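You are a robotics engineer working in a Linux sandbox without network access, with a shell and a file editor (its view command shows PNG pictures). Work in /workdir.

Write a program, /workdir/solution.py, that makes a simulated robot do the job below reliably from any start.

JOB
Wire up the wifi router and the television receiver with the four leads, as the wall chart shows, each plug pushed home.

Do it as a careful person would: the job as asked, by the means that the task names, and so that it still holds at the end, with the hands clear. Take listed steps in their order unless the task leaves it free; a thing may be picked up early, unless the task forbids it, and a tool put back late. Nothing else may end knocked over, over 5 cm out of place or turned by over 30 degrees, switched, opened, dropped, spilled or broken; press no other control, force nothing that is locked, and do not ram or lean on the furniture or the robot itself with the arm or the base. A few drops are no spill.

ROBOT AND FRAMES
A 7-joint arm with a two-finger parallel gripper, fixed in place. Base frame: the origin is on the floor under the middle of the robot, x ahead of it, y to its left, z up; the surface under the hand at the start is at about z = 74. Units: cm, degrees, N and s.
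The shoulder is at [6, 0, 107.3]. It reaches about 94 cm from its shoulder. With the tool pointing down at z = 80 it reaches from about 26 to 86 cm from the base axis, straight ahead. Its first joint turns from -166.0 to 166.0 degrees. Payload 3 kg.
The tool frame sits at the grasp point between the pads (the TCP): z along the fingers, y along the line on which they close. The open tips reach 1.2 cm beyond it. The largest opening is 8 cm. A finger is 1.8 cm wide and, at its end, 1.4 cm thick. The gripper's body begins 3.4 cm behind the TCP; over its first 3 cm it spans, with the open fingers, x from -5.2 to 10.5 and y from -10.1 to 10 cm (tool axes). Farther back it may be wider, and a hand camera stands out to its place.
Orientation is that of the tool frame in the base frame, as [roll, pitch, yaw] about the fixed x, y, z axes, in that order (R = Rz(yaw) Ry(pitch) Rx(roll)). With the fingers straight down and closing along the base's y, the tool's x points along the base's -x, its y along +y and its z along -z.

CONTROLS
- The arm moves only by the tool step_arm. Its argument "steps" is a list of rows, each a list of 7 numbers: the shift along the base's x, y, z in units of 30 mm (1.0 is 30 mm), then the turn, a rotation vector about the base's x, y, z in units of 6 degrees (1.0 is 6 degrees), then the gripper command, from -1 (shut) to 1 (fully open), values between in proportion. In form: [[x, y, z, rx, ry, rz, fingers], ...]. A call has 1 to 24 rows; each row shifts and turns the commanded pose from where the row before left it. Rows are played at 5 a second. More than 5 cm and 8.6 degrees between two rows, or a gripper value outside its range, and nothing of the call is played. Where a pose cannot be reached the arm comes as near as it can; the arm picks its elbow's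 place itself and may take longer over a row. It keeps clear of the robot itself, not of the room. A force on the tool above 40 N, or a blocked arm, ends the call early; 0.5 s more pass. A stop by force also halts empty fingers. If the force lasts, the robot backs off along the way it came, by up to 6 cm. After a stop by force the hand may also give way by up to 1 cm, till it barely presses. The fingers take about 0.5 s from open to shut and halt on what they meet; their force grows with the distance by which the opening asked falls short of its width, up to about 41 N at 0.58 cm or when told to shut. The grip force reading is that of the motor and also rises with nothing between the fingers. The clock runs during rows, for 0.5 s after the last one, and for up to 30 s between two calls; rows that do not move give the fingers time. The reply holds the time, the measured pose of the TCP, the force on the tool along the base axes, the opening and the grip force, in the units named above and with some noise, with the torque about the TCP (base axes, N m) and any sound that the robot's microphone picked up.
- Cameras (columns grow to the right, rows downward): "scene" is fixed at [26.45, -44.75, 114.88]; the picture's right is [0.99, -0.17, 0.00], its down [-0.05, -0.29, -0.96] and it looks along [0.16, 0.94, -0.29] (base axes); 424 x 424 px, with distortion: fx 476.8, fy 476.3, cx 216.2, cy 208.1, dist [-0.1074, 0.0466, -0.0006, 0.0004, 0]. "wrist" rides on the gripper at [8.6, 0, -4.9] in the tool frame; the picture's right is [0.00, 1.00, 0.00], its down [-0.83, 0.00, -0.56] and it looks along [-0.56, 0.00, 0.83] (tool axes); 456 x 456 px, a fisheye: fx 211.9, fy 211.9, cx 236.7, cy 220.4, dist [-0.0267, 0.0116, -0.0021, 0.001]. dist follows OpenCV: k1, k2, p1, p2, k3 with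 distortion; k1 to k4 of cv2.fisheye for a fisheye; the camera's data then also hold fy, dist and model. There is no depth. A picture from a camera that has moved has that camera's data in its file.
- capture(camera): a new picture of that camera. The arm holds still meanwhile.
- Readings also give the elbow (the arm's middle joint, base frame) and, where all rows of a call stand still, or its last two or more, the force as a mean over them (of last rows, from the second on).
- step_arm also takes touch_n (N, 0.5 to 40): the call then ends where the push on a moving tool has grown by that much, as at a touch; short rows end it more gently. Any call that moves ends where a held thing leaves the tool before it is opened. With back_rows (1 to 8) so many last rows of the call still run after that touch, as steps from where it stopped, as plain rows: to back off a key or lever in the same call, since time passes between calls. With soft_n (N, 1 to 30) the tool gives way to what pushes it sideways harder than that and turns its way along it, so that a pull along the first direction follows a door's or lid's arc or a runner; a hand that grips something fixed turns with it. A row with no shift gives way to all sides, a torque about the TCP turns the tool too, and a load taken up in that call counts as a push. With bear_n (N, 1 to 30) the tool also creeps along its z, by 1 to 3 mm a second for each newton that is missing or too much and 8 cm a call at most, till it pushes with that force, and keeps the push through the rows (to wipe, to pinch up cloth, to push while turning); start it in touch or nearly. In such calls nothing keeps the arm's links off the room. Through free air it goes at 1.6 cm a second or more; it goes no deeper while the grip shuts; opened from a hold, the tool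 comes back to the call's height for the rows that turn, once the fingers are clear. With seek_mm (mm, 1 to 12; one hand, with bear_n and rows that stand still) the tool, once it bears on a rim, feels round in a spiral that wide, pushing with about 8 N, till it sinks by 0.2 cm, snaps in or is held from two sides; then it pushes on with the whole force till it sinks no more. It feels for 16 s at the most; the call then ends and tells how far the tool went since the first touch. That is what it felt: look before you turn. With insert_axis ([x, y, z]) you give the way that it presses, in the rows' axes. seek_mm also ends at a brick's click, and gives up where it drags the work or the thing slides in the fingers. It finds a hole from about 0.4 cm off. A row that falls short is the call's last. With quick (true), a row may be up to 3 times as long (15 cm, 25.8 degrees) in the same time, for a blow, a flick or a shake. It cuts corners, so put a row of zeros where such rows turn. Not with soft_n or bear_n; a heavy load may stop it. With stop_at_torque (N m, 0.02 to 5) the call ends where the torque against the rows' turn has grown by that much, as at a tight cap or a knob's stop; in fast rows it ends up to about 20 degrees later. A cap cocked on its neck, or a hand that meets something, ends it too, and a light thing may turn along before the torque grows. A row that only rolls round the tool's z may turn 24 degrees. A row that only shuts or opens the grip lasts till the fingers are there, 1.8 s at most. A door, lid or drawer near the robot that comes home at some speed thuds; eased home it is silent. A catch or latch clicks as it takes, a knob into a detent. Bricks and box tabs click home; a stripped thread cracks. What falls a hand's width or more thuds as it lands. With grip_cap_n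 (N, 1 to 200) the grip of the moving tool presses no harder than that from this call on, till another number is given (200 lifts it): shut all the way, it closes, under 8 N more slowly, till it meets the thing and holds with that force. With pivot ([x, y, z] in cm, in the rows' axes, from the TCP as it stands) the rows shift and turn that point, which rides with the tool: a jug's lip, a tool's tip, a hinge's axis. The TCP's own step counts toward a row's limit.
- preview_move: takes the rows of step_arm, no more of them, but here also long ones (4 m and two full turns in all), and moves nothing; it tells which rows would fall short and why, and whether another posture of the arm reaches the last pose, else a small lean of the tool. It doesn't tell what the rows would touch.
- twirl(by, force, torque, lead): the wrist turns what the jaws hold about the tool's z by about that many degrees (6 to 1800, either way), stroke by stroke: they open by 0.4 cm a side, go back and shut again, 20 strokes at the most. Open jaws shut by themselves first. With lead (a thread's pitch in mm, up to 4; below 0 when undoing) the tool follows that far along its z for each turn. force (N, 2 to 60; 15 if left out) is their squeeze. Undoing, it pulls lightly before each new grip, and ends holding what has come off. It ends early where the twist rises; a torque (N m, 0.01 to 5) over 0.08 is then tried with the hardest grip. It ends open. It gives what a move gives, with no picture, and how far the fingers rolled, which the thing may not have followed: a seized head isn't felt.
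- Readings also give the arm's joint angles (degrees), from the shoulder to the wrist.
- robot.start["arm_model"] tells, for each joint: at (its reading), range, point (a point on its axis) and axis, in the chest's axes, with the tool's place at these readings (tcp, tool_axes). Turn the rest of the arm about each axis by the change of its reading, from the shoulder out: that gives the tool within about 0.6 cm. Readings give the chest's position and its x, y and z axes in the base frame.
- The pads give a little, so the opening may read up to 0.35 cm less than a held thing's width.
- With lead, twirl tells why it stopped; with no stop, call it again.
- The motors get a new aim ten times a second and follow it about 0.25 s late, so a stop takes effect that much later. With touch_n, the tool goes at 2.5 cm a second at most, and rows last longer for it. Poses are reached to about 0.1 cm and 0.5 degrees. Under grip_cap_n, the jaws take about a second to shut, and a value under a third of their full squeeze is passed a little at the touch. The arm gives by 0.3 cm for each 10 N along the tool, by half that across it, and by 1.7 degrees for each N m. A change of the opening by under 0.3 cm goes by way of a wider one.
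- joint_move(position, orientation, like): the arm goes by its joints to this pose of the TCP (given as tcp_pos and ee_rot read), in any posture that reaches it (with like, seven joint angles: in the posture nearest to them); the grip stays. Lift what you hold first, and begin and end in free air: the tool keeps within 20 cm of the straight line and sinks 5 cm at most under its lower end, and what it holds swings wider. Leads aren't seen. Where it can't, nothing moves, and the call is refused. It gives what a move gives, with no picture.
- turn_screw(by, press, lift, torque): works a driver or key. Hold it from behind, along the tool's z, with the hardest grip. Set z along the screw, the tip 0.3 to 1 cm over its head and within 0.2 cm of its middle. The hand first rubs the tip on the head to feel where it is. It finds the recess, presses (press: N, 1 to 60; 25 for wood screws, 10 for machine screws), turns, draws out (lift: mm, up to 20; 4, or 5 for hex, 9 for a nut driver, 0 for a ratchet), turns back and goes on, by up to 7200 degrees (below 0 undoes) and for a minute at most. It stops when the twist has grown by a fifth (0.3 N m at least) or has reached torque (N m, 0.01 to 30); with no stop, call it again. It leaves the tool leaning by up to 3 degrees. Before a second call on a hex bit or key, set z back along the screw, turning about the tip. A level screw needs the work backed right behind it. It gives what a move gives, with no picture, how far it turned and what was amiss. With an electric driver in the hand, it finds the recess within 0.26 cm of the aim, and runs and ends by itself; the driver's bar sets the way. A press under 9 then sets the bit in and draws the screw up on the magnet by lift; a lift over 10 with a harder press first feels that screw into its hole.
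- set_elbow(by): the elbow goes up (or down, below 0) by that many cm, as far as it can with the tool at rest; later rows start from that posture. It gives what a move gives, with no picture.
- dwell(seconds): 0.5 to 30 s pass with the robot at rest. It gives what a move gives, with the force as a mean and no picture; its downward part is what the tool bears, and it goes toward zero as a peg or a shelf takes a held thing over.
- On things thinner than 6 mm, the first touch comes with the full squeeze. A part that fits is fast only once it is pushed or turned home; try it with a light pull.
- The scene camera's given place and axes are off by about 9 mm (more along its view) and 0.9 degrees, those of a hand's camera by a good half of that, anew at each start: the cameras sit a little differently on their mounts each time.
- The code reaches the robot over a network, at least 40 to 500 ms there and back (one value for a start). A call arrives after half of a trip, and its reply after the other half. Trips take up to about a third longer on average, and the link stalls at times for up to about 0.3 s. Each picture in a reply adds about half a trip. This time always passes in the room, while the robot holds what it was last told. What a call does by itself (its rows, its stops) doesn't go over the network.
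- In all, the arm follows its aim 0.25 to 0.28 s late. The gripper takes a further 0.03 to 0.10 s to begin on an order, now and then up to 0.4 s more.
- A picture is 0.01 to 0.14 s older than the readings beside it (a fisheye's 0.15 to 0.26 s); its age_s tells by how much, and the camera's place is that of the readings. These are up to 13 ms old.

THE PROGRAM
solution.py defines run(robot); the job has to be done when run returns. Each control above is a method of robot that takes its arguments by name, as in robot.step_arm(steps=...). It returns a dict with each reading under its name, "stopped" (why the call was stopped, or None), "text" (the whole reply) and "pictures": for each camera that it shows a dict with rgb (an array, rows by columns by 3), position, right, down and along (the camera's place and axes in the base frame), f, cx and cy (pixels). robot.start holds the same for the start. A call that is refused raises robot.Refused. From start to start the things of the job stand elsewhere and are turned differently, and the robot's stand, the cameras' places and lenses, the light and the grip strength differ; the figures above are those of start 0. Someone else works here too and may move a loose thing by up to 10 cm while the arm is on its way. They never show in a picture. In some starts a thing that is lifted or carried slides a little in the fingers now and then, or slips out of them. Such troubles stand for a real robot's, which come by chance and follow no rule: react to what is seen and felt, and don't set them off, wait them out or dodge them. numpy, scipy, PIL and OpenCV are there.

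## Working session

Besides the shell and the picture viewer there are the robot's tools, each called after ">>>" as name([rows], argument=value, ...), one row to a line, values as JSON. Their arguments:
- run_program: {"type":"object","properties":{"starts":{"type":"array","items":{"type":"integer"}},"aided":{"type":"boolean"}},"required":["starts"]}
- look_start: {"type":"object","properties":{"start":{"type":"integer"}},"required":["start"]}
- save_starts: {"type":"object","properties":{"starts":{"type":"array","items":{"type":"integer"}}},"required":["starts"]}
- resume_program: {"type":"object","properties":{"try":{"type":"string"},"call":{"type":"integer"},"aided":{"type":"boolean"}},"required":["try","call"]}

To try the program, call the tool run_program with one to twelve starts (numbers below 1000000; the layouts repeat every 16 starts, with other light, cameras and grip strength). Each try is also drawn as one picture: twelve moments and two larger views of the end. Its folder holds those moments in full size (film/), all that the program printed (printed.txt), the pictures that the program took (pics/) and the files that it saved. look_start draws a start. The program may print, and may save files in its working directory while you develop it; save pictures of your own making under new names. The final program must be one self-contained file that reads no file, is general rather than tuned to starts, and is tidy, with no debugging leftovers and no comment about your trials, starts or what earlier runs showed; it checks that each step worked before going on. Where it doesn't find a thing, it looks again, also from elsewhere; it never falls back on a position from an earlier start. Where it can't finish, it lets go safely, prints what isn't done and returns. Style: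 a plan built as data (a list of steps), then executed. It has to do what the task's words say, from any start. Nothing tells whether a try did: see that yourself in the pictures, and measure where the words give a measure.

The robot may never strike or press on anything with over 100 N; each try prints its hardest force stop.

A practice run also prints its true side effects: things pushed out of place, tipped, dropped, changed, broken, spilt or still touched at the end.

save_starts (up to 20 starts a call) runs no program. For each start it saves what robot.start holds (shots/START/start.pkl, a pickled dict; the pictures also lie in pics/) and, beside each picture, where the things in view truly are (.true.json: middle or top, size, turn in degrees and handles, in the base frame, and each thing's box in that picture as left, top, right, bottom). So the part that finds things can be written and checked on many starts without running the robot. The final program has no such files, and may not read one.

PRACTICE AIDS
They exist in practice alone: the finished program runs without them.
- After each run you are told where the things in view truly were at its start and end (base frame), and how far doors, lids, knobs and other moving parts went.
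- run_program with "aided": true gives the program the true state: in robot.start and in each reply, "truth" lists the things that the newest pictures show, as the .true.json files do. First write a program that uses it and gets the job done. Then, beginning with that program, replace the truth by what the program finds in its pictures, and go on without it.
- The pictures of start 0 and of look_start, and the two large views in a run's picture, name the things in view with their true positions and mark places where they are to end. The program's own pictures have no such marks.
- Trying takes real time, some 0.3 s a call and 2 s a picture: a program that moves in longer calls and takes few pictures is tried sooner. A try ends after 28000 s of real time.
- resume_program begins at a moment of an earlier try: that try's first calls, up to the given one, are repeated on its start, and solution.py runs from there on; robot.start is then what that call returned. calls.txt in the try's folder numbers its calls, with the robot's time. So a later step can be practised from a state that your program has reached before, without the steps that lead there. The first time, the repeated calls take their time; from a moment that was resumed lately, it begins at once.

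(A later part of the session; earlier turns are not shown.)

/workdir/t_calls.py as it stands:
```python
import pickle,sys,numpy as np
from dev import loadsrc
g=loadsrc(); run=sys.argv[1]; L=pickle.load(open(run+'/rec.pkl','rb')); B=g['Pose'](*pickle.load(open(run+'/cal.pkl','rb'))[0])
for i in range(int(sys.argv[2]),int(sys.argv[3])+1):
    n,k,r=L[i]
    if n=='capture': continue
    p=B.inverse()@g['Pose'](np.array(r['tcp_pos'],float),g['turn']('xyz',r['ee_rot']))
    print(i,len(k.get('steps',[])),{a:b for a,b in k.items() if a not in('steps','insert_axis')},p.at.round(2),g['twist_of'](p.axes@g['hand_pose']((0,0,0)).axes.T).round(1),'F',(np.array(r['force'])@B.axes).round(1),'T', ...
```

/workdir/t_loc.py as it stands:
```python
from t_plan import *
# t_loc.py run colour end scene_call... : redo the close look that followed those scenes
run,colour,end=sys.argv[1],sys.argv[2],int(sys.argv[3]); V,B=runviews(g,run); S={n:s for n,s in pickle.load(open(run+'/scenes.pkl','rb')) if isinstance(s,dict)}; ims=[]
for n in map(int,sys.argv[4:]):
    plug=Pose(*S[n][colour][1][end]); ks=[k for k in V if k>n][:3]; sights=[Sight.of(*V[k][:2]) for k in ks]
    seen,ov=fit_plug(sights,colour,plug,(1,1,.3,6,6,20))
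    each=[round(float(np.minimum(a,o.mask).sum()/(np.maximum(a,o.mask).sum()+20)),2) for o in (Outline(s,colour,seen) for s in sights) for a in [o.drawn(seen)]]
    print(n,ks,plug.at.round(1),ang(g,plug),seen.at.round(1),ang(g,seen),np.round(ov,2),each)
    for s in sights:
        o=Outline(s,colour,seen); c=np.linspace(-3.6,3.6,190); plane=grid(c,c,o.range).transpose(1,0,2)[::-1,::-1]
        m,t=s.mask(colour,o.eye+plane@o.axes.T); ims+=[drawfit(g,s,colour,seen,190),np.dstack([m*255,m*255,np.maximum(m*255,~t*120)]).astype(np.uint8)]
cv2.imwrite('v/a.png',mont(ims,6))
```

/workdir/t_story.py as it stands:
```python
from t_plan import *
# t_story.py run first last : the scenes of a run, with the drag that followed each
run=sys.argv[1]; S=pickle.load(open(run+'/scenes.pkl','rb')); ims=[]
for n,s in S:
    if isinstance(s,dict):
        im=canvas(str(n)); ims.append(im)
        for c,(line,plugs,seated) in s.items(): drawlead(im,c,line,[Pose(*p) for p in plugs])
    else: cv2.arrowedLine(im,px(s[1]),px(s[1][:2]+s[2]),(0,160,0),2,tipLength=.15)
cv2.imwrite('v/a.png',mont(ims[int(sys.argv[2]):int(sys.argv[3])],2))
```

View /workdir/v/a.png

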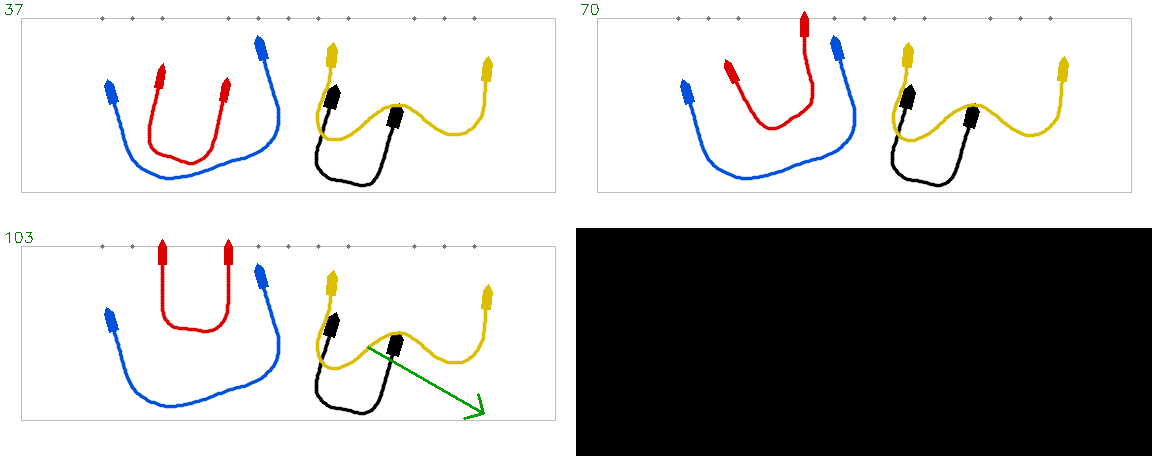

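View /workdir/runs/020_start123/film.png

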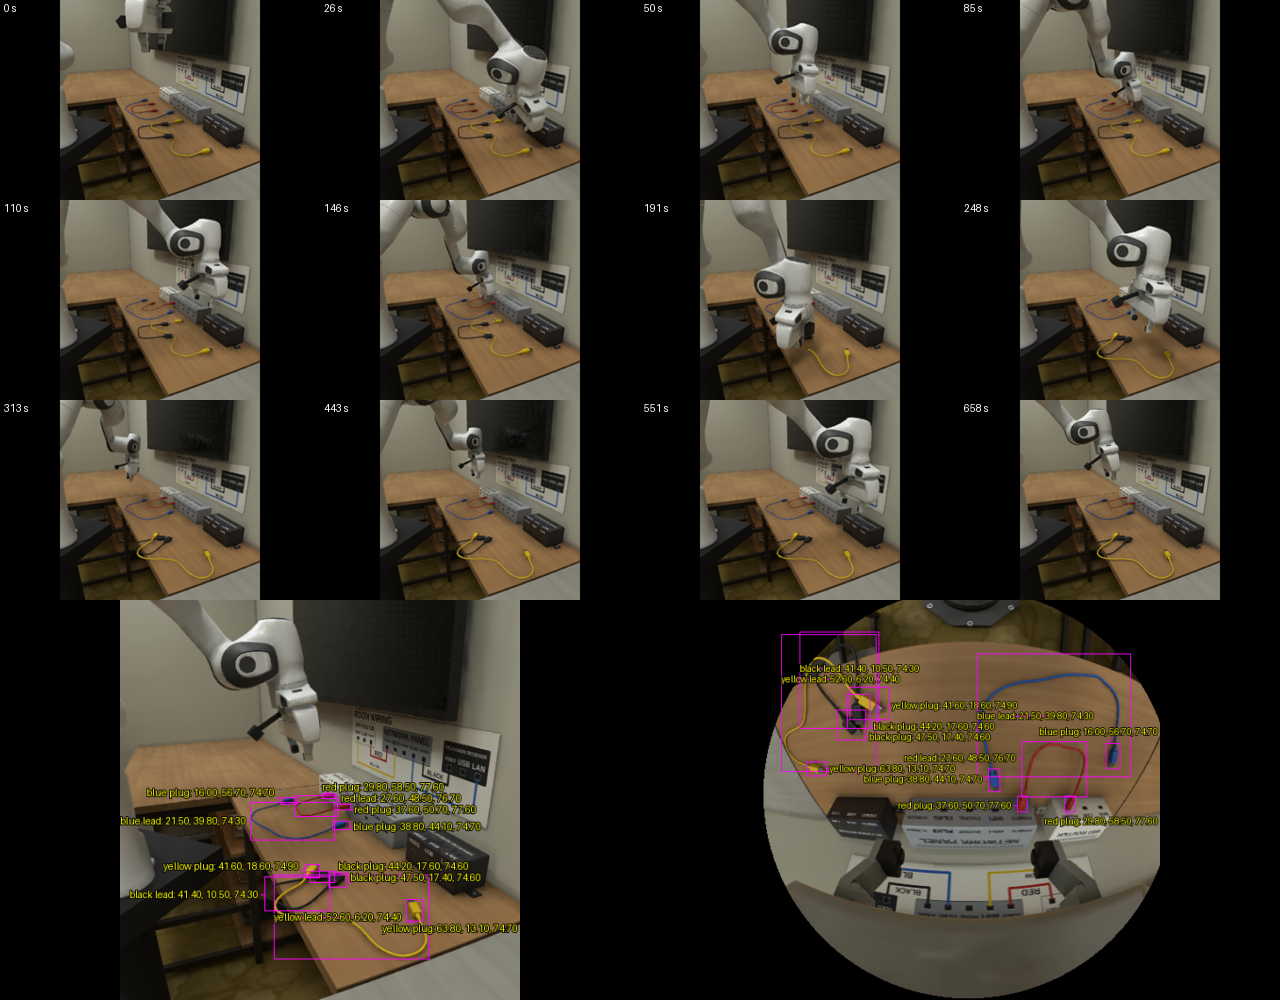

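```bash
cd /workdir && python t_story.py runs/020_start102 1 7 && python t_calls.py runs/020_start102 176 184 | cut -c1-170; python t_calls.py runs/020_start102 204 210 | cut -c1-170;  python t_calls.py runs/020_start102 257 263 | cut -c1-170; python t_calls.py runs/020_start102 363 368 | cut -c1-170; cp v/a.png v/b.png; python t_loc.py runs/020_start102 red 0 170 251 357; cut -c1-200 runs/020_start111/dbg.txt
```

```text
177 4 {} [-15.48  -6.44   5.54] [ 4.7  1.  14.6] F [ 0.4 -0.8  0.7] T [ 0.    0.01 -0.05] 2.19 None
178 7 {'touch_n': 4.0} [-15.34  -6.39   2.2 ] [ 5.   0.5 14.7] F [ 0.5 -0.4 -0.1] T [ 0.03  0.03 -0.04] 2.19 None
179 9 {'touch_n': 4.0} [-15.32  -6.44   1.49] [ 5.   0.5 14.7] F [-0.6 -0.4  0.4] T [0.01 0.01 0.02] 2.19 None
180 3 {} [-15.32  -6.44   1.49] [ 5.   0.5 14.7] F [-0.1 -0.1 -0.1] T [0.02 0.01 0.01] 1.67 None
181 3 {} [-15.32  -6.44   1.49] [ 5.   0.5 14.7] F [-0.  -0.4  0.3] T [ 0.01 -0.04  0.  ] 2.57 None
182 2 {} [-15.3   -6.46   5.56] [ 5.   0.5 14.7] F [ 0.5 -0.6 -0.4] T [-0.04 -0.02  0.03] 2.57 None
183 3 {} [-15.31  -6.44   5.57] [ 5.   0.6 14.7] F [-0.1  0.4  0.2] T [ 0.02 -0.01  0.02] 7.99 None
184 2 {} [-15.28  -6.4   11.91] [ 5.   0.6 14.7] F [ 0.1 -0.2 -0.2] T [-0.01  0.02 -0.01] 7.99 None
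205 4 {} [-15.42  -6.29   5.59] [ 5.1  0.8 15. ] F [ 0.6 -0.1 -0.6] T [0.02 0.01 0.02] 2.19 None
206 7 {'touch_n': 4.0} [-15.22  -6.29   2.04] [ 5.1  0.7 15. ] F [-0.3 -0.3  0.4] T [ 0.06 -0.    0.  ] 2.19 None
207 9 {'touch_n': 4.0} [-15.38  -6.3    1.56] [ 5.1  0.8 15. ] F [ 0.1 -0.3 -0.4] T [ 0.03  0.03 -0.01] 2.19 None
208 3 {} [-15.38  -6.3    1.61] [ 5.1  0.8 15. ] F [ 0.6 -0.1  1. ] T [-0.01 -0.01  0.01] 1.68 None
209 3 {} [-15.38  -6.3    1.51] [ 5.1  0.8 15. ] F [ 0.8 -0.6  0.2] T [-0.01  0.   -0.06] 2.59 None
210 2 {} [-15.43  -6.28   5.42] [ 5.1  0.8 15. ] F [ 0.1  0.2 -0.7] T [0.01 0.01 0.01] 2.59 None
258 4 {} [-14.92  -6.62   5.54] [ 4.9  0.5 14.4] F [ 0.2 -1.2  0.6] T [-0.01  0.   -0.02] 2.16 None
259 7 {'touch_n': 4.0} [-14.89  -6.75   2.03] [ 4.9  0.5 14.4] F [-0.1  0.7  0.6] T [ 0.02  0.02 -0.02] 2.16 None
260 9 {'touch_n': 4.0} [-14.88  -6.68   1.47] [ 4.9  0.5 14.4] F [-0.4  0.7  0.5] T [ 0.02  0.01 -0.02] 2.16 None
261 3 {} [-14.88  -6.7    1.47] [ 5.3  0.8 14.3] F [ 0.1 -0.8 -1.3] T [-0.01 -0.01  0.  ] 1.67 None
262 3 {} [-14.88  -6.7    1.47] [ 5.3  0.8 14.3] F [0.  0.1 0.5] T [-0.01 -0.02  0.  ] 2.56 None
263 2 {} [-14.85  -6.78   5.42] [ 5.3  0.8 14.3] F [-0.  -0.4  0.2] T [-0.   -0.01  0.  ] 2.56 None
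364 4 {} [-14.54  -6.81   5.53] [ 5.1  0.3 11.6] F [-0.3 -0.3 -0.5] T [-0.03  0.    0.01] 2.19 None
365 7 {'touch_n': 4.0} [-14.63  -6.8    2.27] [ 5.   0.3 11.7] F [-0.4 -0.8 -0.7] T [-0.01  0.04 -0.03] 2.19 None
366 9 {'touch_n': 4.0} [-14.67  -6.73   1.68] [ 5.   0.3 11.7] F [-0.1  0.6  0. ] T [-0.03 -0.01 -0.03] 2.19 None
367 3 {} [-14.61  -6.68   1.69] [ 4.8  0.7 11.6] F [-0.3  0.  -0.5] T [-0.01  0.03  0.03] 1.66 None
368 3 {} [-14.61  -6.68   1.69] [ 4.8  0.7 11.6] F [ 0.8 -0.1  0.4] T [-0.02 -0.02 -0.04] 2.56 None
170 [172, 174, 176] [-15.5  -6.1   0.9] [14.3 -2.5 23.3] [-15.6  -6.1   0.9] [14.5 -3.3 33.9] [0.9  0.93 0.92] [0.9, 0.93, 0.92]
251 [253, 255, 257] [-14.9  -6.4   0.8] [14.3 -2.5  1.9] [-14.9  -6.4   0.9] [14.2 -3.4  8.8] [0.88 0.88 0.88] [0.88, 0.88, 0.88]
357 [359, 361, 363] [-14.7  -6.5   0.8] [ 11.8  -2.1 -21. ] [-14.7  -6.4   0.9] [ 11.4  -2.3 -29.5] [0.93 0.9  0.93] [0.93, 0.9, 0.93]
bench [42.12, 48.25, 74.01] shoulder [8.6, -59.7]
[37 67s] scene red -18,-8,0.6/8,0,-6 -7,-7,0.6/8,-0,4 | bla 13,-11,0.6/-29,-1,-28 23,-18,0.6/-37,-2,-6 | yel 3,-6,0.8/-5,2,5 30,-7,0.7/-13,2,2 | blu -27,-12,0.8/-6,0,6 -1,-15,0.8/-6,0,2 ['bla>yel', 'b
[43 81s] plug red 0 [-17.7, -8.1] 8.0 err None
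[52 106s] push router POWER True True 1.21 [0.09, 0.01, -0.0]
[70 135s] scene red IN -7,-6,0.6/-20,0,9 | bla 13,-11,0.6/-29,1,-27 23,-18,0.6/-37,-3,-5 | yel 3,-6,0.8/-5,3,4 30,-7,0.7/-13,1,1 | blu -27,-12,0.8/-6,1,6 -2,-15,0.8/-6,1,2 ['bla>yel', 'bla>yel']
[76 149s] plug red 1 [-7.1, -6.2] -20.0 err None
[85 174s] push panel POWER True True 1.2 [0.1, 0.02, 0.02]
[103 204s] scene red IN IN | bla 13,-11,0.6/-29,1,-28 23,-18,0.6/-37,-2,-5 | yel 3,-6,0.8/-5,2,5 30,-7,0.8/-13,0,1 | blu -27,-12,0.8/-6,0,7 -2,-15,0.8/-6,1,2 ['bla>yel', 'bla>yel']
[109 216s] plug black 0 [13.0, -10.6] -29.0 err None
[118 241s] push panel SCREEN True True 1.99 [0.08, 0.17, 0.02]
[136 271s] scene red IN IN | bla IN 24,-17,0.5/-67,-0,-9 | yel 3,-6,0.8/-5,3,5 30,-7,0.8/-13,1,1 | blu -27,-12,0.8/-6,0,6 -1,-15,0.8/-7,0,2 []
[142 285s] plug black 1 [23.8, -17.2] -67.0 err None
[151 327s] push receiver VIDEO True True 1.97 [0.15, 0.09, 0.25]
[169 356s] scene red IN IN | bla IN IN | yel 3,-6,0.8/-5,2,5 30,-7,0.7/-13,2,2 | blu -27,-12,0.8/-6,-0,6 -1,-15,0.8/-7,1,2 []
[175 368s] plug yellow 0 [3.4, -5.7] -5.0 err None
[186 423s] push router WAN True True 1.48 [0.1, 0.12, 0.71]
[204 453s] scene red IN IN | bla IN IN | yel IN 5,-12,0.8/-48,-0,6 | blu -27,-12,0.8/-7,1,5 -2,-15,0.8/-7,2,2 ['yel>blu', 'yel>blu']
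[210 464s] plug yellow 1 [5.4, -11.7] -48.0 err None
[219 492s] push panel WIFI True True 1.51 [0.07, -0.1, 0.03]
[237 522s] scene red IN IN | bla IN IN | yel IN IN | blu -27,-12,0.8/-6,0,6 -2,-15,0.8/-8,0,1 ['yel>blu']
[243 534s] plug blue 1 [-1.6, -15.2] -8.0 err None
[254 577s] push receiver LAN True True 1.52 [0.05, 0.08, 0.03]
[272 607s] scene red IN IN | bla IN IN | yel IN IN | blu -10,-15,0.8/60,3,0 IN ['yel>blu']
   hindered blue 0 False move blue still_awkward [-0.8, 5.2, 5.5, 12.1, 2.0, -3.0]
[272 607s] drag ('blue', [-4.6, -18.1, 0.3], 63, 0.3, 0.0, [7.7, -2.1])
[297 657s] scene red IN IN | bla IN IN | yel IN IN | blu -3,-18,0.7/62,3,6 IN []
[303 668s] plug blue 0 [-2.8, -17.6] 62.0 err None
[312 697s] push panel FILMS True True 1.53 [0.06, 0.25, -0.01]
[330 727s] scene red IN IN | bla IN IN | yel IN IN | blu IN IN []
PRESS receiver LAN -0.2999999999999998 -0.2999999999999998
[336 750s] push receiver LAN True False 1.48 [0.03, 0.0, 0.07]
[354 779s] scene red IN IN | bla IN IN | yel IN IN | blu IN IN []
PRINT Done: all eight plugs are home.
```

View /workdir/v/b.png

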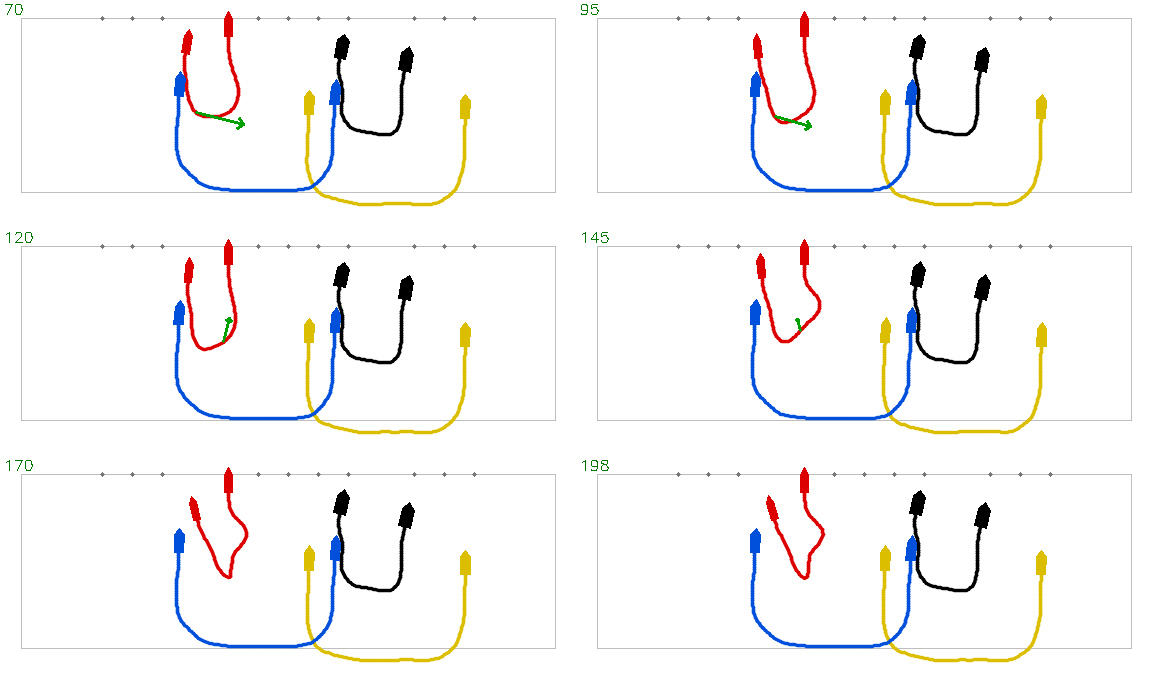

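View /workdir/v/a.png

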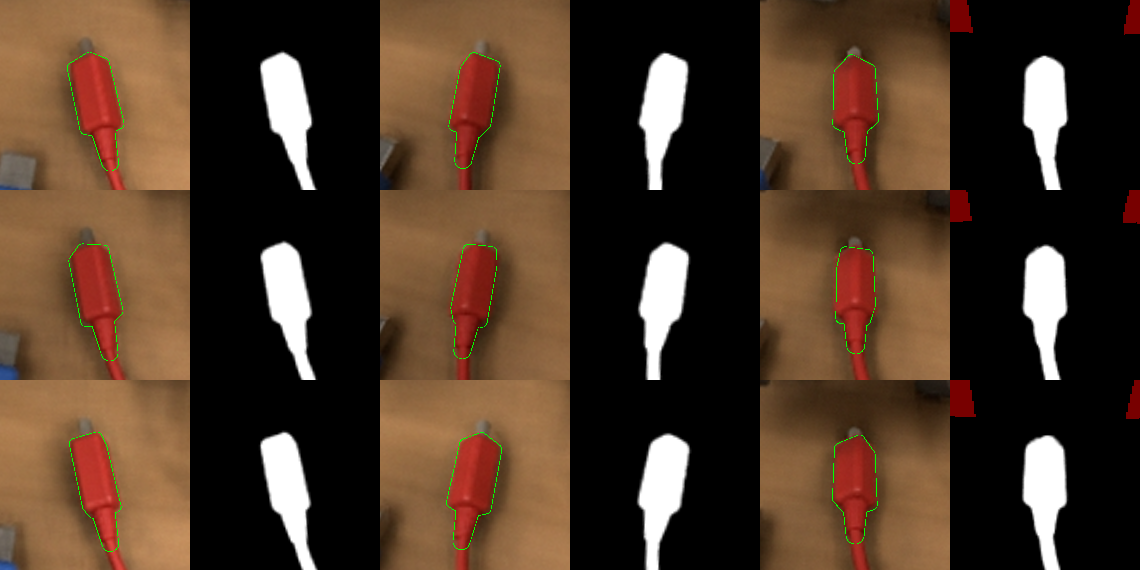

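```bash
cd /workdir && for r in runs/020_* runs/015_* runs/013_*; do n=$(echo $r | sed 's/.*start//'); echo "== $r layout $((n%16))"; grep -h "hindered\|drag\|PRINT\|SHORT\|LAY" $r/dbg.txt | grep -v "Done: all" | sed 's/   hindered //; s/still_//; s/\[[0-9]* [0-9]*s\] //' | paste -sd' ' | sed 's/) \([a-z]\)/)\n\1/g; s/ PRINT/\nPRINT/g' | cut -c1-170 | head -12; done 2>/dev/null | head -190
```

```text
== runs/020_start100 layout 4
red 0 False move red awkward [4.1, -0.3, 16.3, 18.1, 5.2, 3.0] drag ('red', [-22.1, -12.1, 0.3], 27, 4.0, 0.0, [-0.5, -1.9])
blue 1 False move blue awkward [-1.0, 4.7, 10.7, 17.5, 7.8, 3.0] drag ('blue', [-7.0, -14.2, 0.4], -1, 4.0, 0.0, [2.0, -3.5])
yellow 1 False move yellow awkward [-0.7, 4.0, 6.9, 13.1, 1.5, -3.0] drag ('yellow', [0.1, -18.3, 0.4], -58, 0.3, 0.0, [-4.2, -4.2])
== runs/020_start101 layout 5
yellow 0 False move yellow awkward [2.4, -0.6, 11.5, 22.7, 7.5, 3.0] drag ('yellow', [1.5, -8.9, 0.4], -6, 4.0, 0.0, [1.0, -3.9])
blue 0 False move blue awkward [-0.1, 4.3, 7.5, 13.3, 2.4, -3.0] drag ('blue', [-2.1, -18.4, 0.3], 59, 0.3, 0.0, [5.2, -3.0])
== runs/020_start102 layout 6
red 0 False move red awkward [3.1, -1.0, 14.3, 22.8, 7.0, 3.0] drag ('red', [-15.3, -15.6, 0.4], 50, 4.0, 0.0, [7.7, -2.1])
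red 0 False move red awkward [2.1, -0.0, 14.2, 22.1, 7.5, 3.0] drag ('red', [-14.8, -16.4, 0.3], 41, 4.0, 0.0, [5.8, -1.6])
red 0 False move red awkward [3.0, -0.6, 14.1, 22.7, 7.6, 3.0] drag ('red', [-10.8, -15.8, 1.0], -54, 4.0, 45.0, [1.0, 3.9])
red 0 False move red awkward [3.5, -1.4, 14.6, 23.5, 7.6, 3.0] drag ('red', [-10.7, -14.1, 2.2], -43, 4.0, 45.0, [-0.5, 1.9])
PRINT red lead: the red plug is not squarely in the fingers; looking again
PRINT red lead: the red plug is not squarely in the fingers; looking again red 0 True move red awkward [0.7, 0.6, 13.1, 21.1, 6.5, 3.0] drag ('red', [-14.0, -10.2, 0.9], 
PRINT red lead: the red plug is not squarely in the fingers; looking again
PRINT red lead: the red plug is not squarely in the fingers; looking again red 0 True move red awkward [0.4, 1.0, 12.9, 20.7, 6.5, 3.0] drag ('red', [-13.8, -10.6, 0.9], 
red 0 False move red awkward [-0.3, 1.4, 12.6, 19.9, 5.8, 3.0] drag ('red', [-8.4, -14.4, 3.3], -1, 4.0, 0.0, [-1.7, 1.0])
PRINT red lead: the red plug is not squarely in the fingers; looking again
PRINT red lead: the red plug is not squarely in the fingers; looking again red 0 True move red awkward [0.9, 1.0, 12.8, 20.8, 6.8, 3.0] drag ('red', [-13.4, -10.6, 0.9], 
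red 0 False move red awkward [-0.8, 1.6, 12.0, 18.2, 4.7, 3.0] drag ('red', [-7.3, -14.6, 3.1], 8, 4.0, 45.0, [0.5, 1.9])
== runs/020_start103 layout 7
blue 1 False move blue awkward [-1.6, 2.8, 5.0, 19.3, 7.6, 3.0] drag ('blue', [-8.3, -19.3, 0.3], -12, 4.0, 0.0, [8.0, 0.0])
yellow 0 False move yellow awkward [-1.4, 5.1, 3.7, 17.1, 7.9, 3.0] drag ('yellow', [2.9, -18.2, 0.3], -5, 4.0, 0.0, [-36.0, 0.0])
yellow 1 False move yellow awkward [-0.8, 4.4, 1.9, 12.9, 1.9, -3.0] drag ('yellow', [2.4, -16.8, 0.4], -54, 0.3, 0.0, [-7.7, 2.1])
== runs/020_start104 layout 8
black 1 False move yellow on_top [2.3, 0.3, 8.9, 21.8, 7.5, 3.0] drag ('yellow', [5.8, -12.0, 0.4], 0, 4.0, 0.0, [12.0, 0.0])
black 0 False move black awkward [7.1, -0.5, 7.5, 19.7, 4.2, 3.0] drag ('black', [7.1, -11.2, 0.3], 39, 4.0, 0.0, [-2.0, -3.5])
yellow 0 False move yellow awkward [-1.1, 2.4, 8.4, 19.5, 7.2, -3.0] drag ('yellow', [16.1, -17.5, 0.3], -8, 0.3, 0.0, [-12.1, -7.0])
blue 0 False move blue awkward [-0.8, 5.1, 4.8, 12.2, 2.0, -3.0] drag ('blue', [-4.5, -18.1, 0.3], 63, 0.3, 0.0, [7.7, -2.1])
== runs/020_start105 layout 9
blue 1 False move blue awkward [-1.4, 5.1, 11.2, 16.7, 6.8, 3.0] drag ('blue', [-2.1, -22.1, 0.3], -7, 4.0, 0.0, [34.0, 0.0])
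blue 0 False move blue awkward [-1.0, 5.9, 9.6, 12.9, 3.9, -3.0] drag ('blue', [-4.1, -17.7, 0.5], 47, 0.3, 0.0, [5.8, -1.6])
== runs/020_start106 layout 10
red 0 False move red awkward [6.3, -0.1, 14.0, 19.3, 6.3, 3.0] drag ('red', [-22.4, -9.8, 0.4], 19, 4.0, 0.0, [-0.5, -1.9])
blue 1 False move blue awkward [-1.6, 0.3, 11.6, 21.9, 7.9, 3.0] drag ('blue', [-10.4, -19.9, 0.3], -53, 4.0, 0.0, [8.7, -5.0])
yellow 1 False move yellow awkward [-0.7, 4.5, 6.6, 12.7, 1.7, -3.0] drag ('yellow', [4.1, -16.8, 0.4], -59, 0.3, 0.0, [-4.2, -4.2])
== runs/020_start107 layout 11
black 1 False move yellow on_top [-0.5, 11.1, 4.1, 10.5, 6.3, 3.0] drag ('yellow', [13.4, -16.9, 0.3], -49, 4.0, 0.0, [19.1, -11.0])
black 0 False move yellow on_top [5.4, 7.9, 4.6, 13.7, 6.1, 3.0] drag ('yellow', [30.7, -24.1, 0.3], -28, 4.0, 0.0, [8.0, 0.0])
black 0 False move yellow on_top [5.8, 8.4, 4.5, 13.6, 7.5, 3.0] drag ('yellow', [35.2, -22.7, 0.3], -18, 4.0, 0.0, [8.0, 0.0])
black 0 False move yellow on_top [6.3, 8.2, 4.6, 13.6, 7.0, 3.0] drag ('yellow', [30.6, -27.5, 0.6], 40, 4.0, 0.0, [8.0, 0.0])
yellow 1 False move yellow awkward [-0.7, 8.2, 3.0, 10.7, 4.0, 3.0] drag ('yellow', [-22.5, -15.2, 0.5], 102, 4.0, 0.0, [-9.7, -2.6])
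yellow 1 False move blue beside [-1.1, 8.1, 3.0, 9.9, 3.0, 3.0] drag ('blue', [-5.8, -13.3, 0.3], 0, 0.3, 0.0, [-3.5, -2.0])
yellow 1 False move yellow awkward [-1.2, 10.8, 2.4, 8.2, 4.1, 3.0] drag ('yellow', [-18.6, -21.8, 0.4], 15, 4.0, 0.0, [6.0, 0.0])
blue 1 False move blue awkward [-1.5, 2.3, 8.2, 19.8, 7.6, -3.0] drag ('blue', [-8.5, -22.5, 0.3], -33, 0.3, 0.0, [13.5, -3.6])
blue 0 False move blue awkward [-0.9, 0.4, 6.8, 17.2, 2.5, -3.0] drag ('blue', [-3.5, -12.8, 0.4], 48, 0.3, 0.0, [5.8, -1.6])
== runs/020_start110 layout 14
black 0 False move black awkward [-0.1, 3.4, 5.9, 15.5, 3.9, 3.0] drag ('black', [11.5, -15.3, 0.3], 39, 4.0, 0.0, [2.0, 0.0])
red 0 False move red awkward [-0.1, 10.7, 7.9, 10.5, 5.3, 3.0] drag ('red', [-14.2, -20.9, 0.3], -23, 4.0, 0.0, [-20.0, 0.0])
red 0 False move red awkward [-0.5, 4.8, 14.0, 12.2, 0.7, 3.0] yellow 0 False move yellow awkward [-1.5, 5.5, 6.8, 16.7, 7.9, -3.0] drag ('yellow', [6.7, -23.9, 0.3], 32,
yellow 1 False move yellow awkward [-0.8, 1.2, 6.7, 16.9, 3.2, -3.0] drag ('yellow', [-7.5, -18.9, 0.3], 76, 0.3, 0.0, [-7.7, -2.1])
== runs/020_start111 layout 15
blue 0 False move blue awkward [-0.8, 5.2, 5.5, 12.1, 2.0, -3.0] drag ('blue', [-4.6, -18.1, 0.3], 63, 0.3, 0.0, [7.7, -2.1])
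== runs/020_start114 layout 2
yellow 0 False move blue shut_in [1.4, -0.4, 11.3, 22.2, 6.8, 3.0] drag ('blue', [-21.0, -24.6, 0.5], 72, 4.0, 0.0, [-3.5, -2.0])
yellow 0 False move yellow awkward [1.5, -0.4, 11.3, 22.2, 6.8, 3.0] drag ('yellow', [2.8, -9.4, 0.4], -13, 4.0, 0.0, [-0.0, -4.0])
blue 1 False move blue awkward [-1.1, 3.6, 9.6, 18.1, 6.6, 3.0] drag ('blue', [-5.3, -21.9, 0.3], -31, 4.0, 0.0, [36.0, 0.0])
blue 0 False move blue awkward [-1.1, 5.3, 7.0, 11.9, 1.6, -3.0] drag ('blue', [1.1, -19.8, 0.3], 52, 0.3, 0.0, [4.2, -4.2])
== runs/020_start123 layout 11
black 1 False move yellow on_top [-0.5, 11.1, 4.1, 10.6, 6.4, 3.0] drag ('yellow', [13.4, -16.9, 0.3], -49, 4.0, 0.0, [19.1, -11.0])
PRINT Could not connect the black lead (panel SCREEN to receiver VIDEO): cannot make out the black lead
PRINT Could not connect the yellow lead (router WAN to panel WIFI): cannot make out the black lead
PRINT Could not connect the blue lead (panel FILMS to receiver LAN): cannot make out the black lead
PRINT Could not check the red lead (router POWER to panel POWER): cannot make out the black lead
PRINT Could not check the black lead (panel SCREEN to receiver VIDEO): cannot make out the black lead
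PRINT Could not check the yellow lead (router WAN to panel WIFI): cannot make out the black lead
PRINT Could not check the blue lead (panel FILMS to receiver LAN): cannot make out the black lead
PRINT Not done: the red plug is not seen home in router POWER; the red plug is not seen home in panel POWER; the black plug is not seen home in panel SCREEN; the black pl
== runs/015_start33 layout 1
black 1 False move black awkward [4.9, -0.8, 13.9, 18.9, 6.3, 3.0] drag ('black', [20.5, -14.0, 0.3], -35, 4.0, [-2.8, -2.8])
yellow 0 False move yellow awkward [-0.3, 7.8, 7.5, 14.1, 7.1, 3.0] drag ('yellow', [7.9, -17.6, 0.4], 9, 4.0, [2.0, -3.5])
== runs/015_start44 layout 12
blue 1 False move blue awkward [-1.3, 8.3, 10.2, 12.6, 5.6, -3.0] drag ('blue', [-16.4, -27.0, 0.4], 105, 0.3, [46.0, 0.0])
blue 0 False move blue awkward [-1.1, 6.5, 10.1, 12.8, 4.3, -3.0] drag ('blue', [-4.3, -17.8, 0.4], 49, 0.3, [5.8, -1.6])
== runs/015_start45 layout 13
black 1 False move black awkward [4.8, -0.6, 8.5, 16.8, 4.6, 3.0] drag ('black', [21.6, -13.8, 0.3], -37, 4.0, [-2.8, -2.8])
yellow 0 False move yellow awkward [-1.1, 4.3, 6.6, 17.5, 7.0, 3.0] drag ('yellow', [6.3, -14.1, 0.4], -10, 4.0, [-3.9, -1.0])
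blue 1 False move blue awkward [-0.6, 10.1, 4.9, 10.7, 5.5, 3.0] drag ('blue', [-10.4, -26.9, 0.3], -44, 4.0, [42.0, 0.0])
blue 0 False move blue awkward [-0.9, 5.6, 5.5, 11.9, 2.2, -3.0] drag ('blue', [-1.8, -17.9, 0.5], 53, 0.3, [5.8, -1.6])
== runs/015_start50 layout 2
yellow 0 False move blue shut_in [1.3, -0.4, 11.3, 22.2, 6.8, 3.0] drag ('blue', [-20.5, -24.8, 0.5], 78, 4.0, [-3.5, -2.0])
yellow 0 False move yellow awkward [1.4, -0.4, 11.3, 22.2, 6.8, 3.0] drag ('yellow', [2.8, -9.4, 0.4], -12, 4.0, [-0.0, -4.0])
blue 1 False move blue awkward [-1.0, 3.4, 9.7, 18.3, 6.6, 3.0] drag ('blue', [-6.5, -23.5, 0.3], -49, 4.0, [34.0, 0.0])
blue 1 False move blue awkward [-0.8, 2.5, 8.5, 15.2, 2.6, -3.0] drag ('blue', [22.1, -25.4, 0.7], 85, 4.0, [5.2, -3.0])
== runs/015_start51 layout 3
blue 1 False move blue awkward [-1.1, 7.8, 3.9, 14.2, 7.4, 3.0] drag ('blue', [-4.7, -21.1, 0.3], -6, 4.0, [38.0, 0.0])
blue 0 False move blue awkward [-0.9, 5.6, 3.4, 12.0, 2.3, -3.0] drag ('blue', [-2.9, -17.9, 0.4], 54, 0.3, [6.0, 0.0])
== runs/015_start55 layout 7
blue 1 False move blue awkward [-1.6, 2.8, 5.1, 19.3, 7.5, 3.0] drag ('blue', [-8.3, -19.3, 0.3], -11, 4.0, [7.7, -2.1])
yellow 0 False move yellow awkward [-1.4, 5.1, 3.8, 17.1, 7.8, 3.0] drag ('yellow', [3.0, -18.2, 0.3], 0, 4.0, [-36.0, 0.0])
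yellow 1 False move yellow awkward [-0.7, 4.5, 2.0, 12.9, 2.0, -3.0] drag ('yellow', [2.7, -16.8, 0.4], -54, 0.3, [-7.7, 2.1])
== runs/015_start56 layout 8
black 1 False move yellow on_top [2.3, 0.3, 8.8, 21.8, 7.5, 3.0] drag ('yellow', [5.8, -11.9, 0.4], 0, 4.0, [12.0, 0.0])
black 0 False move black awkward [7.0, -0.4, 7.3, 19.5, 4.1, 3.0] drag ('black', [7.2, -11.3, 0.3], 38, 4.0, [-2.0, -3.5])
yellow 0 False move yellow awkward [-1.3, 2.5, 8.3, 19.5, 7.2, -3.0] drag ('yellow', [16.5, -17.5, 0.3], -4, 0.3, [-15.5, -4.1])
blue 0 False move blue awkward [-0.9, 4.8, 4.5, 12.5, 1.8, -3.0] drag ('blue', [-4.2, -17.1, 0.4], 60, 0.3, [4.2, -4.2])
== runs/015_start58 layout 10
red 0 False move red awkward [6.3, -0.4, 14.1, 19.3, 6.5, 3.0] drag ('red', [-22.4, -9.5, 0.4], 19, 4.0, [-2.8, -2.8])
blue 1 False move blue awkward [-1.6, 0.3, 11.6, 21.9, 7.9, 3.0] drag ('blue', [-10.4, -19.9, 0.3], -53, 4.0, [8.7, -5.0])
yellow 1 False move yellow awkward [-0.8, 4.5, 6.6, 12.8, 1.9, -3.0] drag ('yellow', [4.3, -16.8, 0.4], -58, 0.3, [-5.8, -1.6])
== runs/015_start70 layout 6
red 0 False move red awkward [3.1, -0.9, 14.3, 22.8, 7.0, 3.0] drag ('red', [-15.3, -15.6, 0.3], 50, 4.0, [7.7, -2.1])
black 0 False move black awkward [3.5, -0.3, 9.2, 22.2, 7.3, 3.0] drag ('black', [12.0, -12.5, 0.3], 24, 4.0, [-0.0, -2.0])
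yellow 1 False move yellow awkward [-0.7, 7.5, 3.0, 9.4, 0.5, 3.0] drag ('yellow', [0.7, -20.8, 0.4], -69, 4.0, [-6.9, -4.0])
blue 0 False move blue awkward [0.4, 2.8, 8.4, 14.5, 2.1, -3.0] drag ('blue', [-3.1, -16.2, 0.4], 55, 0.3, [5.2, -3.0])
== runs/015_start75 layout 11
black 1 False move yellow on_top [-0.5, 11.1, 4.1, 10.6, 6.4, 3.0] drag ('yellow', [13.4, -16.9, 0.3], -49, 4.0, [19.1, -11.0])
yellow 1 False move yellow awkward [-1.3, 10.2, 1.9, 8.3, 3.5, 3.0] drag ('yellow', [-25.1, -15.8, 0.5], 98, 4.0, [-9.7, 2.6])
yellow 1 False move blue beside [-1.3, 9.8, 1.9, 7.3, 1.2, 3.0] drag ('blue', [-29.3, -24.2, 0.3], 26, 0.3, [-4.2, -4.2])
yellow 1 False move yellow awkward [-1.3, 13.6, 0.5, 3.4, 0.7, 3.0] drag ('yellow', [-27.0, -12.8, 0.4], -62, 4.0, [-11.6, -3.1])
yellow 1 False move blue beside [-1.4, 16.5, 1.8, 0.9, 1.7, 3.0] drag ('blue', [-13.0, -19.1, 0.3], -25, 4.0, [38.0, 0.0])
blue 1 False move blue awkward [-1.3, 4.3, 4.9, 12.7, -0.3, 3.0] drag ('blue', [24.7, -22.4, 0.3], -45, 4.0, [-10.4, -6.0])
blue 1 False move blue awkward [-1.0, 7.7, 4.2, 12.5, 5.0, 3.0] drag ('blue', [15.5, -21.6, 0.3], 36, 4.0, [-2.8, -2.8])
== runs/015_start78 layout 14
black 0 False move black awkward [-0.2, 3.5, 5.8, 15.4, 3.9, 3.0] drag ('black', [11.4, -15.3, 0.3], 41, 4.0, [2.0, 0.0])
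red 0 False move red awkward [-0.1, 10.8, 7.9, 10.4, 5.3, 3.0] drag ('red', [-14.2, -20.9, 0.4], -25, 4.0, [-20.0, 0.0])
red 0 False move red awkward [-0.5, 4.7, 14.0, 12.2, 0.8, 3.0] yellow 0 False move yellow awkward [-1.5, 5.6, 6.8, 16.7, 7.9, -3.0] drag ('yellow', [6.7, -23.9, 0.4], 32,
yellow 1 False move yellow awkward [-0.4, 1.3, 6.2, 16.2, 2.4, -3.0] drag ('yellow', [-7.9, -18.4, 0.4], 75, 0.3, [-7.7, -2.1])
== runs/015_start91 layout 11
black 1 False move yellow on_top [-0.5, 11.1, 4.1, 10.6, 6.4, 3.0] drag ('yellow', [13.4, -16.8, 0.3], -48, 4.0, [19.1, -11.0])
black 1 False move yellow on_top [0.8, 11.6, 3.8, 9.4, 5.6, 3.0] drag ('yellow', [30.1, -24.4, 0.3], -32, 4.0, [8.0, 0.0])
black 1 False move yellow on_top [1.3, 12.3, 3.7, 8.1, 5.1, 3.0] drag ('yellow', [22.6, -24.3, 0.6], 42, 4.0, [6.0, 0.0])
black 1 False move black awkward [-0.6, 7.7, 4.4, 9.3, 1.1, 3.0] drag ('black', [18.8, -19.7, 0.3], -70, 4.0, [-2.8, -2.8])
black 1 False move black awkward [2.9, 10.8, 2.5, 6.3, -0.6, 3.0] drag ('black', [13.9, -21.7, 0.3], -85, 4.0, [-1.9, -0.5])
black 1 False move black awkward [4.8, 10.9, 2.0, 6.1, -0.5, 3.0] drag ('black', [10.3, -21.9, 0.3], 86, 4.0, [1.7, 1.0])
black 1 False move black awkward [2.8, 11.1, 2.3, 6.0, -1.2, 3.0] drag ('black', [7.7, -19.2, 0.4], 17, 4.0, [-3.0, 5.2])
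black 1 False move black awkward [6.2, 8.5, 2.9, 8.5, -0.4, 3.0] drag ('black', [4.5, -17.3, 0.5], 11, 4.0, [3.9, 1.0])
black 1 False move black awkward [1.9, 8.2, 3.8, 8.8, -0.4, 3.0] drag ('black', [6.5, -14.9, 1.2], 35, 4.0, [-1.0, 3.9])
PRINT black lead: the black plug is not where it was; looking again
PRINT black lead: the black plug is not where it was; looking again
PRINT Could not connect the black lead (panel SCREEN to receiver VIDEO): its plugs are not both home yellow 1 False move yellow awkward [0.3, 13.4, -0.1, 4.3, 2.6, 3.0] d
== runs/013_start17 layout 1
black 1 False move black [5.0, -0.9, 14.0, 19.0, 6.2, 3.0] drag ('black', [21.2, -12.5, 0.3], -24, 4.0, [-2.0, -3.5])
yellow 0 False move yellow [-0.7, 7.7, 7.6, 14.1, 7.1, 3.0] drag ('yellow', [7.9, -17.6, 0.4], 9, 4.0, [1.0, -3.9])
yellow 1 False move yellow [-0.1, 6.2, 6.0, 11.3, 2.3, 3.0] drag ('yellow', [-1.0, -20.7, 0.4], -56, 4.0, [-5.8, -1.6])
== runs/013_start18 layout 2
yellow 0 False move blue [1.3, -0.5, 11.4, 22.3, 6.8, 3.0] drag ('blue', [-16.9, -25.0, 0.7], 90, 4.0, [-3.5, -2.0])
yellow 0 False move yellow [1.5, -0.5, 11.4, 22.3, 6.8, 3.0] drag ('yellow', [2.8, -9.4, 0.4], -12, 4.0, [-0.0, -4.0])
blue 1 False move blue [-0.9, 3.5, 9.8, 18.2, 6.6, 3.0] drag ('blue', [-6.1, -23.2, 0.3], -46, 4.0, [36.0, 0.0])
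blue 0 False move blue [-0.8, 5.9, 7.5, 12.6, 3.5, -3.0] drag ('blue', [-3.4, -17.8, 0.4], 50, 0.3, [5.8, -1.6])
== runs/013_start25 layout 9
blue 1 False move blue [-1.4, 5.1, 11.2, 16.7, 6.9, 3.0] drag ('blue', [-2.0, -20.3, 0.3], 3, 4.0, [32.0, 0.0])
blue 0 False move blue [-1.1, 5.7, 9.0, 11.6, 1.9, -3.0] drag ('blue', [2.7, -21.5, 0.3], 71, 0.3, [6.9, -4.0])
== runs/013_start31 layout 15
blue 0 False move blue [-0.8, 5.0, 5.6, 12.3, 1.9, -3.0] drag ('blue', [-4.5, -18.0, 0.3], 63, 0.3, [7.7, -2.1])
== runs/013_start32 layout 0
blue 1 False move blue [-1.6, 3.4, 8.5, 18.8, 7.9, -3.0] drag ('blue', [-9.0, -19.8, 0.3], -14, 4.0, [7.7, -2.1])
yellow 1 False move yellow [-0.2, 4.4, 4.1, 13.1, 2.1, -3.0] drag ('yellow', [2.3, -18.4, 0.4], -64, 0.3, [-5.2, -3.0])
== runs/013_start36 layout 4
red 0 False move red [3.9, -0.1, 16.2, 18.0, 5.2, 3.0] drag ('red', [-22.1, -12.3, 0.4], 29, 4.0, [-1.0, -1.7])
blue 1 False move blue [-0.8, 4.7, 10.6, 17.5, 7.8, 3.0] drag ('blue', [-7.0, -15.9, 0.3], 0, 4.0, [2.0, -3.5])
yellow 1 False move yellow [-0.8, 4.1, 6.8, 13.0, 1.4, -3.0] drag ('yellow', [0.2, -18.3, 0.4], -58, 0.3, [-4.2, -4.2])
== runs/013_start37 layout 5
yellow 0 False move yellow [2.4, -0.6, 11.5, 22.7, 7.5, 3.0] drag ('yellow', [1.5, -9.0, 0.4], -6, 4.0, [1.0, -3.9])
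blue 0 False move blue [-0.7, 4.2, 7.3, 13.1, 2.0, -3.0] drag ('blue', [-3.6, -16.6, 0.4], 57, 0.3, [5.8, -1.6])
== runs/013_start39 layout 7
blue 1 False move blue [-1.6, 2.8, 5.1, 19.3, 7.6, 3.0] drag ('blue', [-8.2, -19.3, 0.3], -12, 4.0, [7.7, -2.1])
yellow 0 False move yellow [-1.4, 5.1, 3.8, 17.1, 7.9, 3.0] drag ('yellow', [3.0, -18.2, 0.3], 0, 4.0, [-36.0, 0.0])
yellow 1 False move yellow [-0.7, 4.2, 2.1, 13.3, 2.2, -3.0] drag ('yellow', [-0.1, -19.0, 0.4], -48, 0.3, [-7.7, 2.1])
== runs/013_start40 layout 8
black 1 False move yellow [2.3, 0.4, 8.7, 21.7, 7.6, 3.0] drag ('yellow', [5.8, -12.0, 0.4], 0, 4.0, [12.0, 0.0])
black 0 False move black [6.9, -0.7, 7.5, 19.8, 4.1, 3.0] drag ('black', [9.0, -13.9, 0.3], 40, 4.0, [2.0, -3.5])
yellow 0 False move yellow [-1.3, 2.4, 8.3, 19.6, 7.2, -3.0] drag ('yellow', [16.3, -17.4, 0.3], -6, 0.3, [-12.1, -7.0]) LAY yellow
PRINT yellow lead: the yellow plug does not go into panel WIFI; looking again blue 0 False move blue [-0.9, 4.8, 4.5, 12.4, 1.7, -3.0] drag ('blue', [-4.3, -17.1, 0.4], 6
== runs/013_start54 layout 6
red 0 False move red [3.1, -1.0, 14.3, 22.9, 7.0, 3.0] drag ('red', [-15.4, -15.6, 0.3], 49, 4.0, [7.7, -2.1])
black 0 False move black [3.4, -0.3, 9.2, 22.3, 7.2, 3.0] drag ('black', [12.1, -12.4, 0.3], 25, 4.0, [5.2, -3.0])
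yellow 1 False move yellow [-0.7, 7.9, 2.8, 9.0, 0.5, 3.0] drag ('yellow', [0.7, -21.1, 0.4], 110, 4.0, [-6.9, -4.0])
blue 0 False move blue [0.2, 3.2, 8.3, 14.1, 1.9, -3.0] drag ('blue', [-1.6, -17.5, 0.3], 56, 0.3, [5.2, -3.0])
== runs/013_start59 layout 11
black 1 False move yellow [-0.5, 11.1, 4.1, 10.5, 6.3, 3.0] drag ('yellow', [13.4, -16.9, 0.4], -48, 4.0, [19.1, -11.0])
black 0 False move yellow [5.5, 8.0, 4.5, 13.7, 6.3, 3.0] drag ('yellow', [20.6, -25.1, 0.4], 15, 4.0, [4.0, 6.9])
yellow 0 False move yellow [-0.5, 5.7, 6.7, 14.5, 5.0, 3.0] drag ('yellow', [24.5, -20.1, 0.4], 9, 4.0, [-15.5, -4.1])
yellow 1 False move yellow [-0.8, 8.6, 2.9, 10.4, 4.0, 3.0] drag ('yellow', [-22.5, -15.2, 0.5], 100, 4.0, [-9.7, -2.6])
yellow 1 False move yellow [-1.3, 13.8, 1.1, 5.1, 4.0, 3.0] drag ('yellow', [-21.4, -19.3, 0.4], 25, 4.0, [-13.5, 3.6])
yellow 1 False move yellow [-0.6, 15.8, 2.7, 3.4, 4.1, 3.0] drag ('yellow', [-29.7, -29.3, 0.4], 45, 4.0, [-4.2, 4.2])
PRINT yellow lead: the yellow cable is not where it was; looking again yellow 1 False move yellow [-0.7, 15.8, 2.7, 3.4, 4.1, 3.0] drag ('yellow', [-34.8, -15.5, 0.4], 61
yellow 1 False move yellow [-0.5, 16.8, 2.8, 3.3, 4.8, 3.0] drag ('yellow', [-38.0, -14.5, 0.4], 42, 4.0, [-3.0, 5.2])
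yellow 1 False move yellow [-1.3, 14.3, 2.4, 2.9, 1.5, 3.0] drag ('yellow', [-39.7, -11.5, 1.2], 52, 4.0, [3.9, -1.0])
yellow 1 False move yellow [-1.3, 15.6, 2.1, 2.5, 3.1, 3.0] drag ('yellow', [-34.2, -15.7, 0.6], 64, 4.0, [-9.7, 2.6])
yellow 1 False move yellow [-1.0, 14.5, 6.2, 5.1, 3.7, 3.0] drag ('yellow', [-35.4, -28.5, 0.8], 94, 4.0, [3.9, 1.0])
blue 1 False move blue [-1.6, -0.2, 9.0, 22.1, 7.2, -3.0] drag ('blue', [-10.5, -22.3, 0.3], -61, 4.0, [10.4, -6.0])
== runs/013_start62 layout 14
black 0 False move black [-0.1, 3.5, 5.8, 15.4, 4.0, 3.0] drag ('black', [11.5, -15.4, 0.4], 41, 4.0, [2.0, 0.0])
red 0 False move red [-0.1, 10.8, 7.9, 10.4, 5.4, 3.0] drag ('red', [-14.2, -21.0, 0.4], -24, 4.0, [-20.0, 0.0])
yellow 0 False move yellow [-1.5, 5.5, 6.8, 16.7, 7.9, -3.0] drag ('yellow', [6.7, -23.9, 0.3], 35, 0.3, [-13.5, -3.6])
yellow 1 False move yellow [-0.2, 1.5, 6.1, 16.0, 2.3, -3.0] drag ('yellow', [-11.5, -17.4, 0.4], 74, 4.0, [-7.7, -2.1])
```

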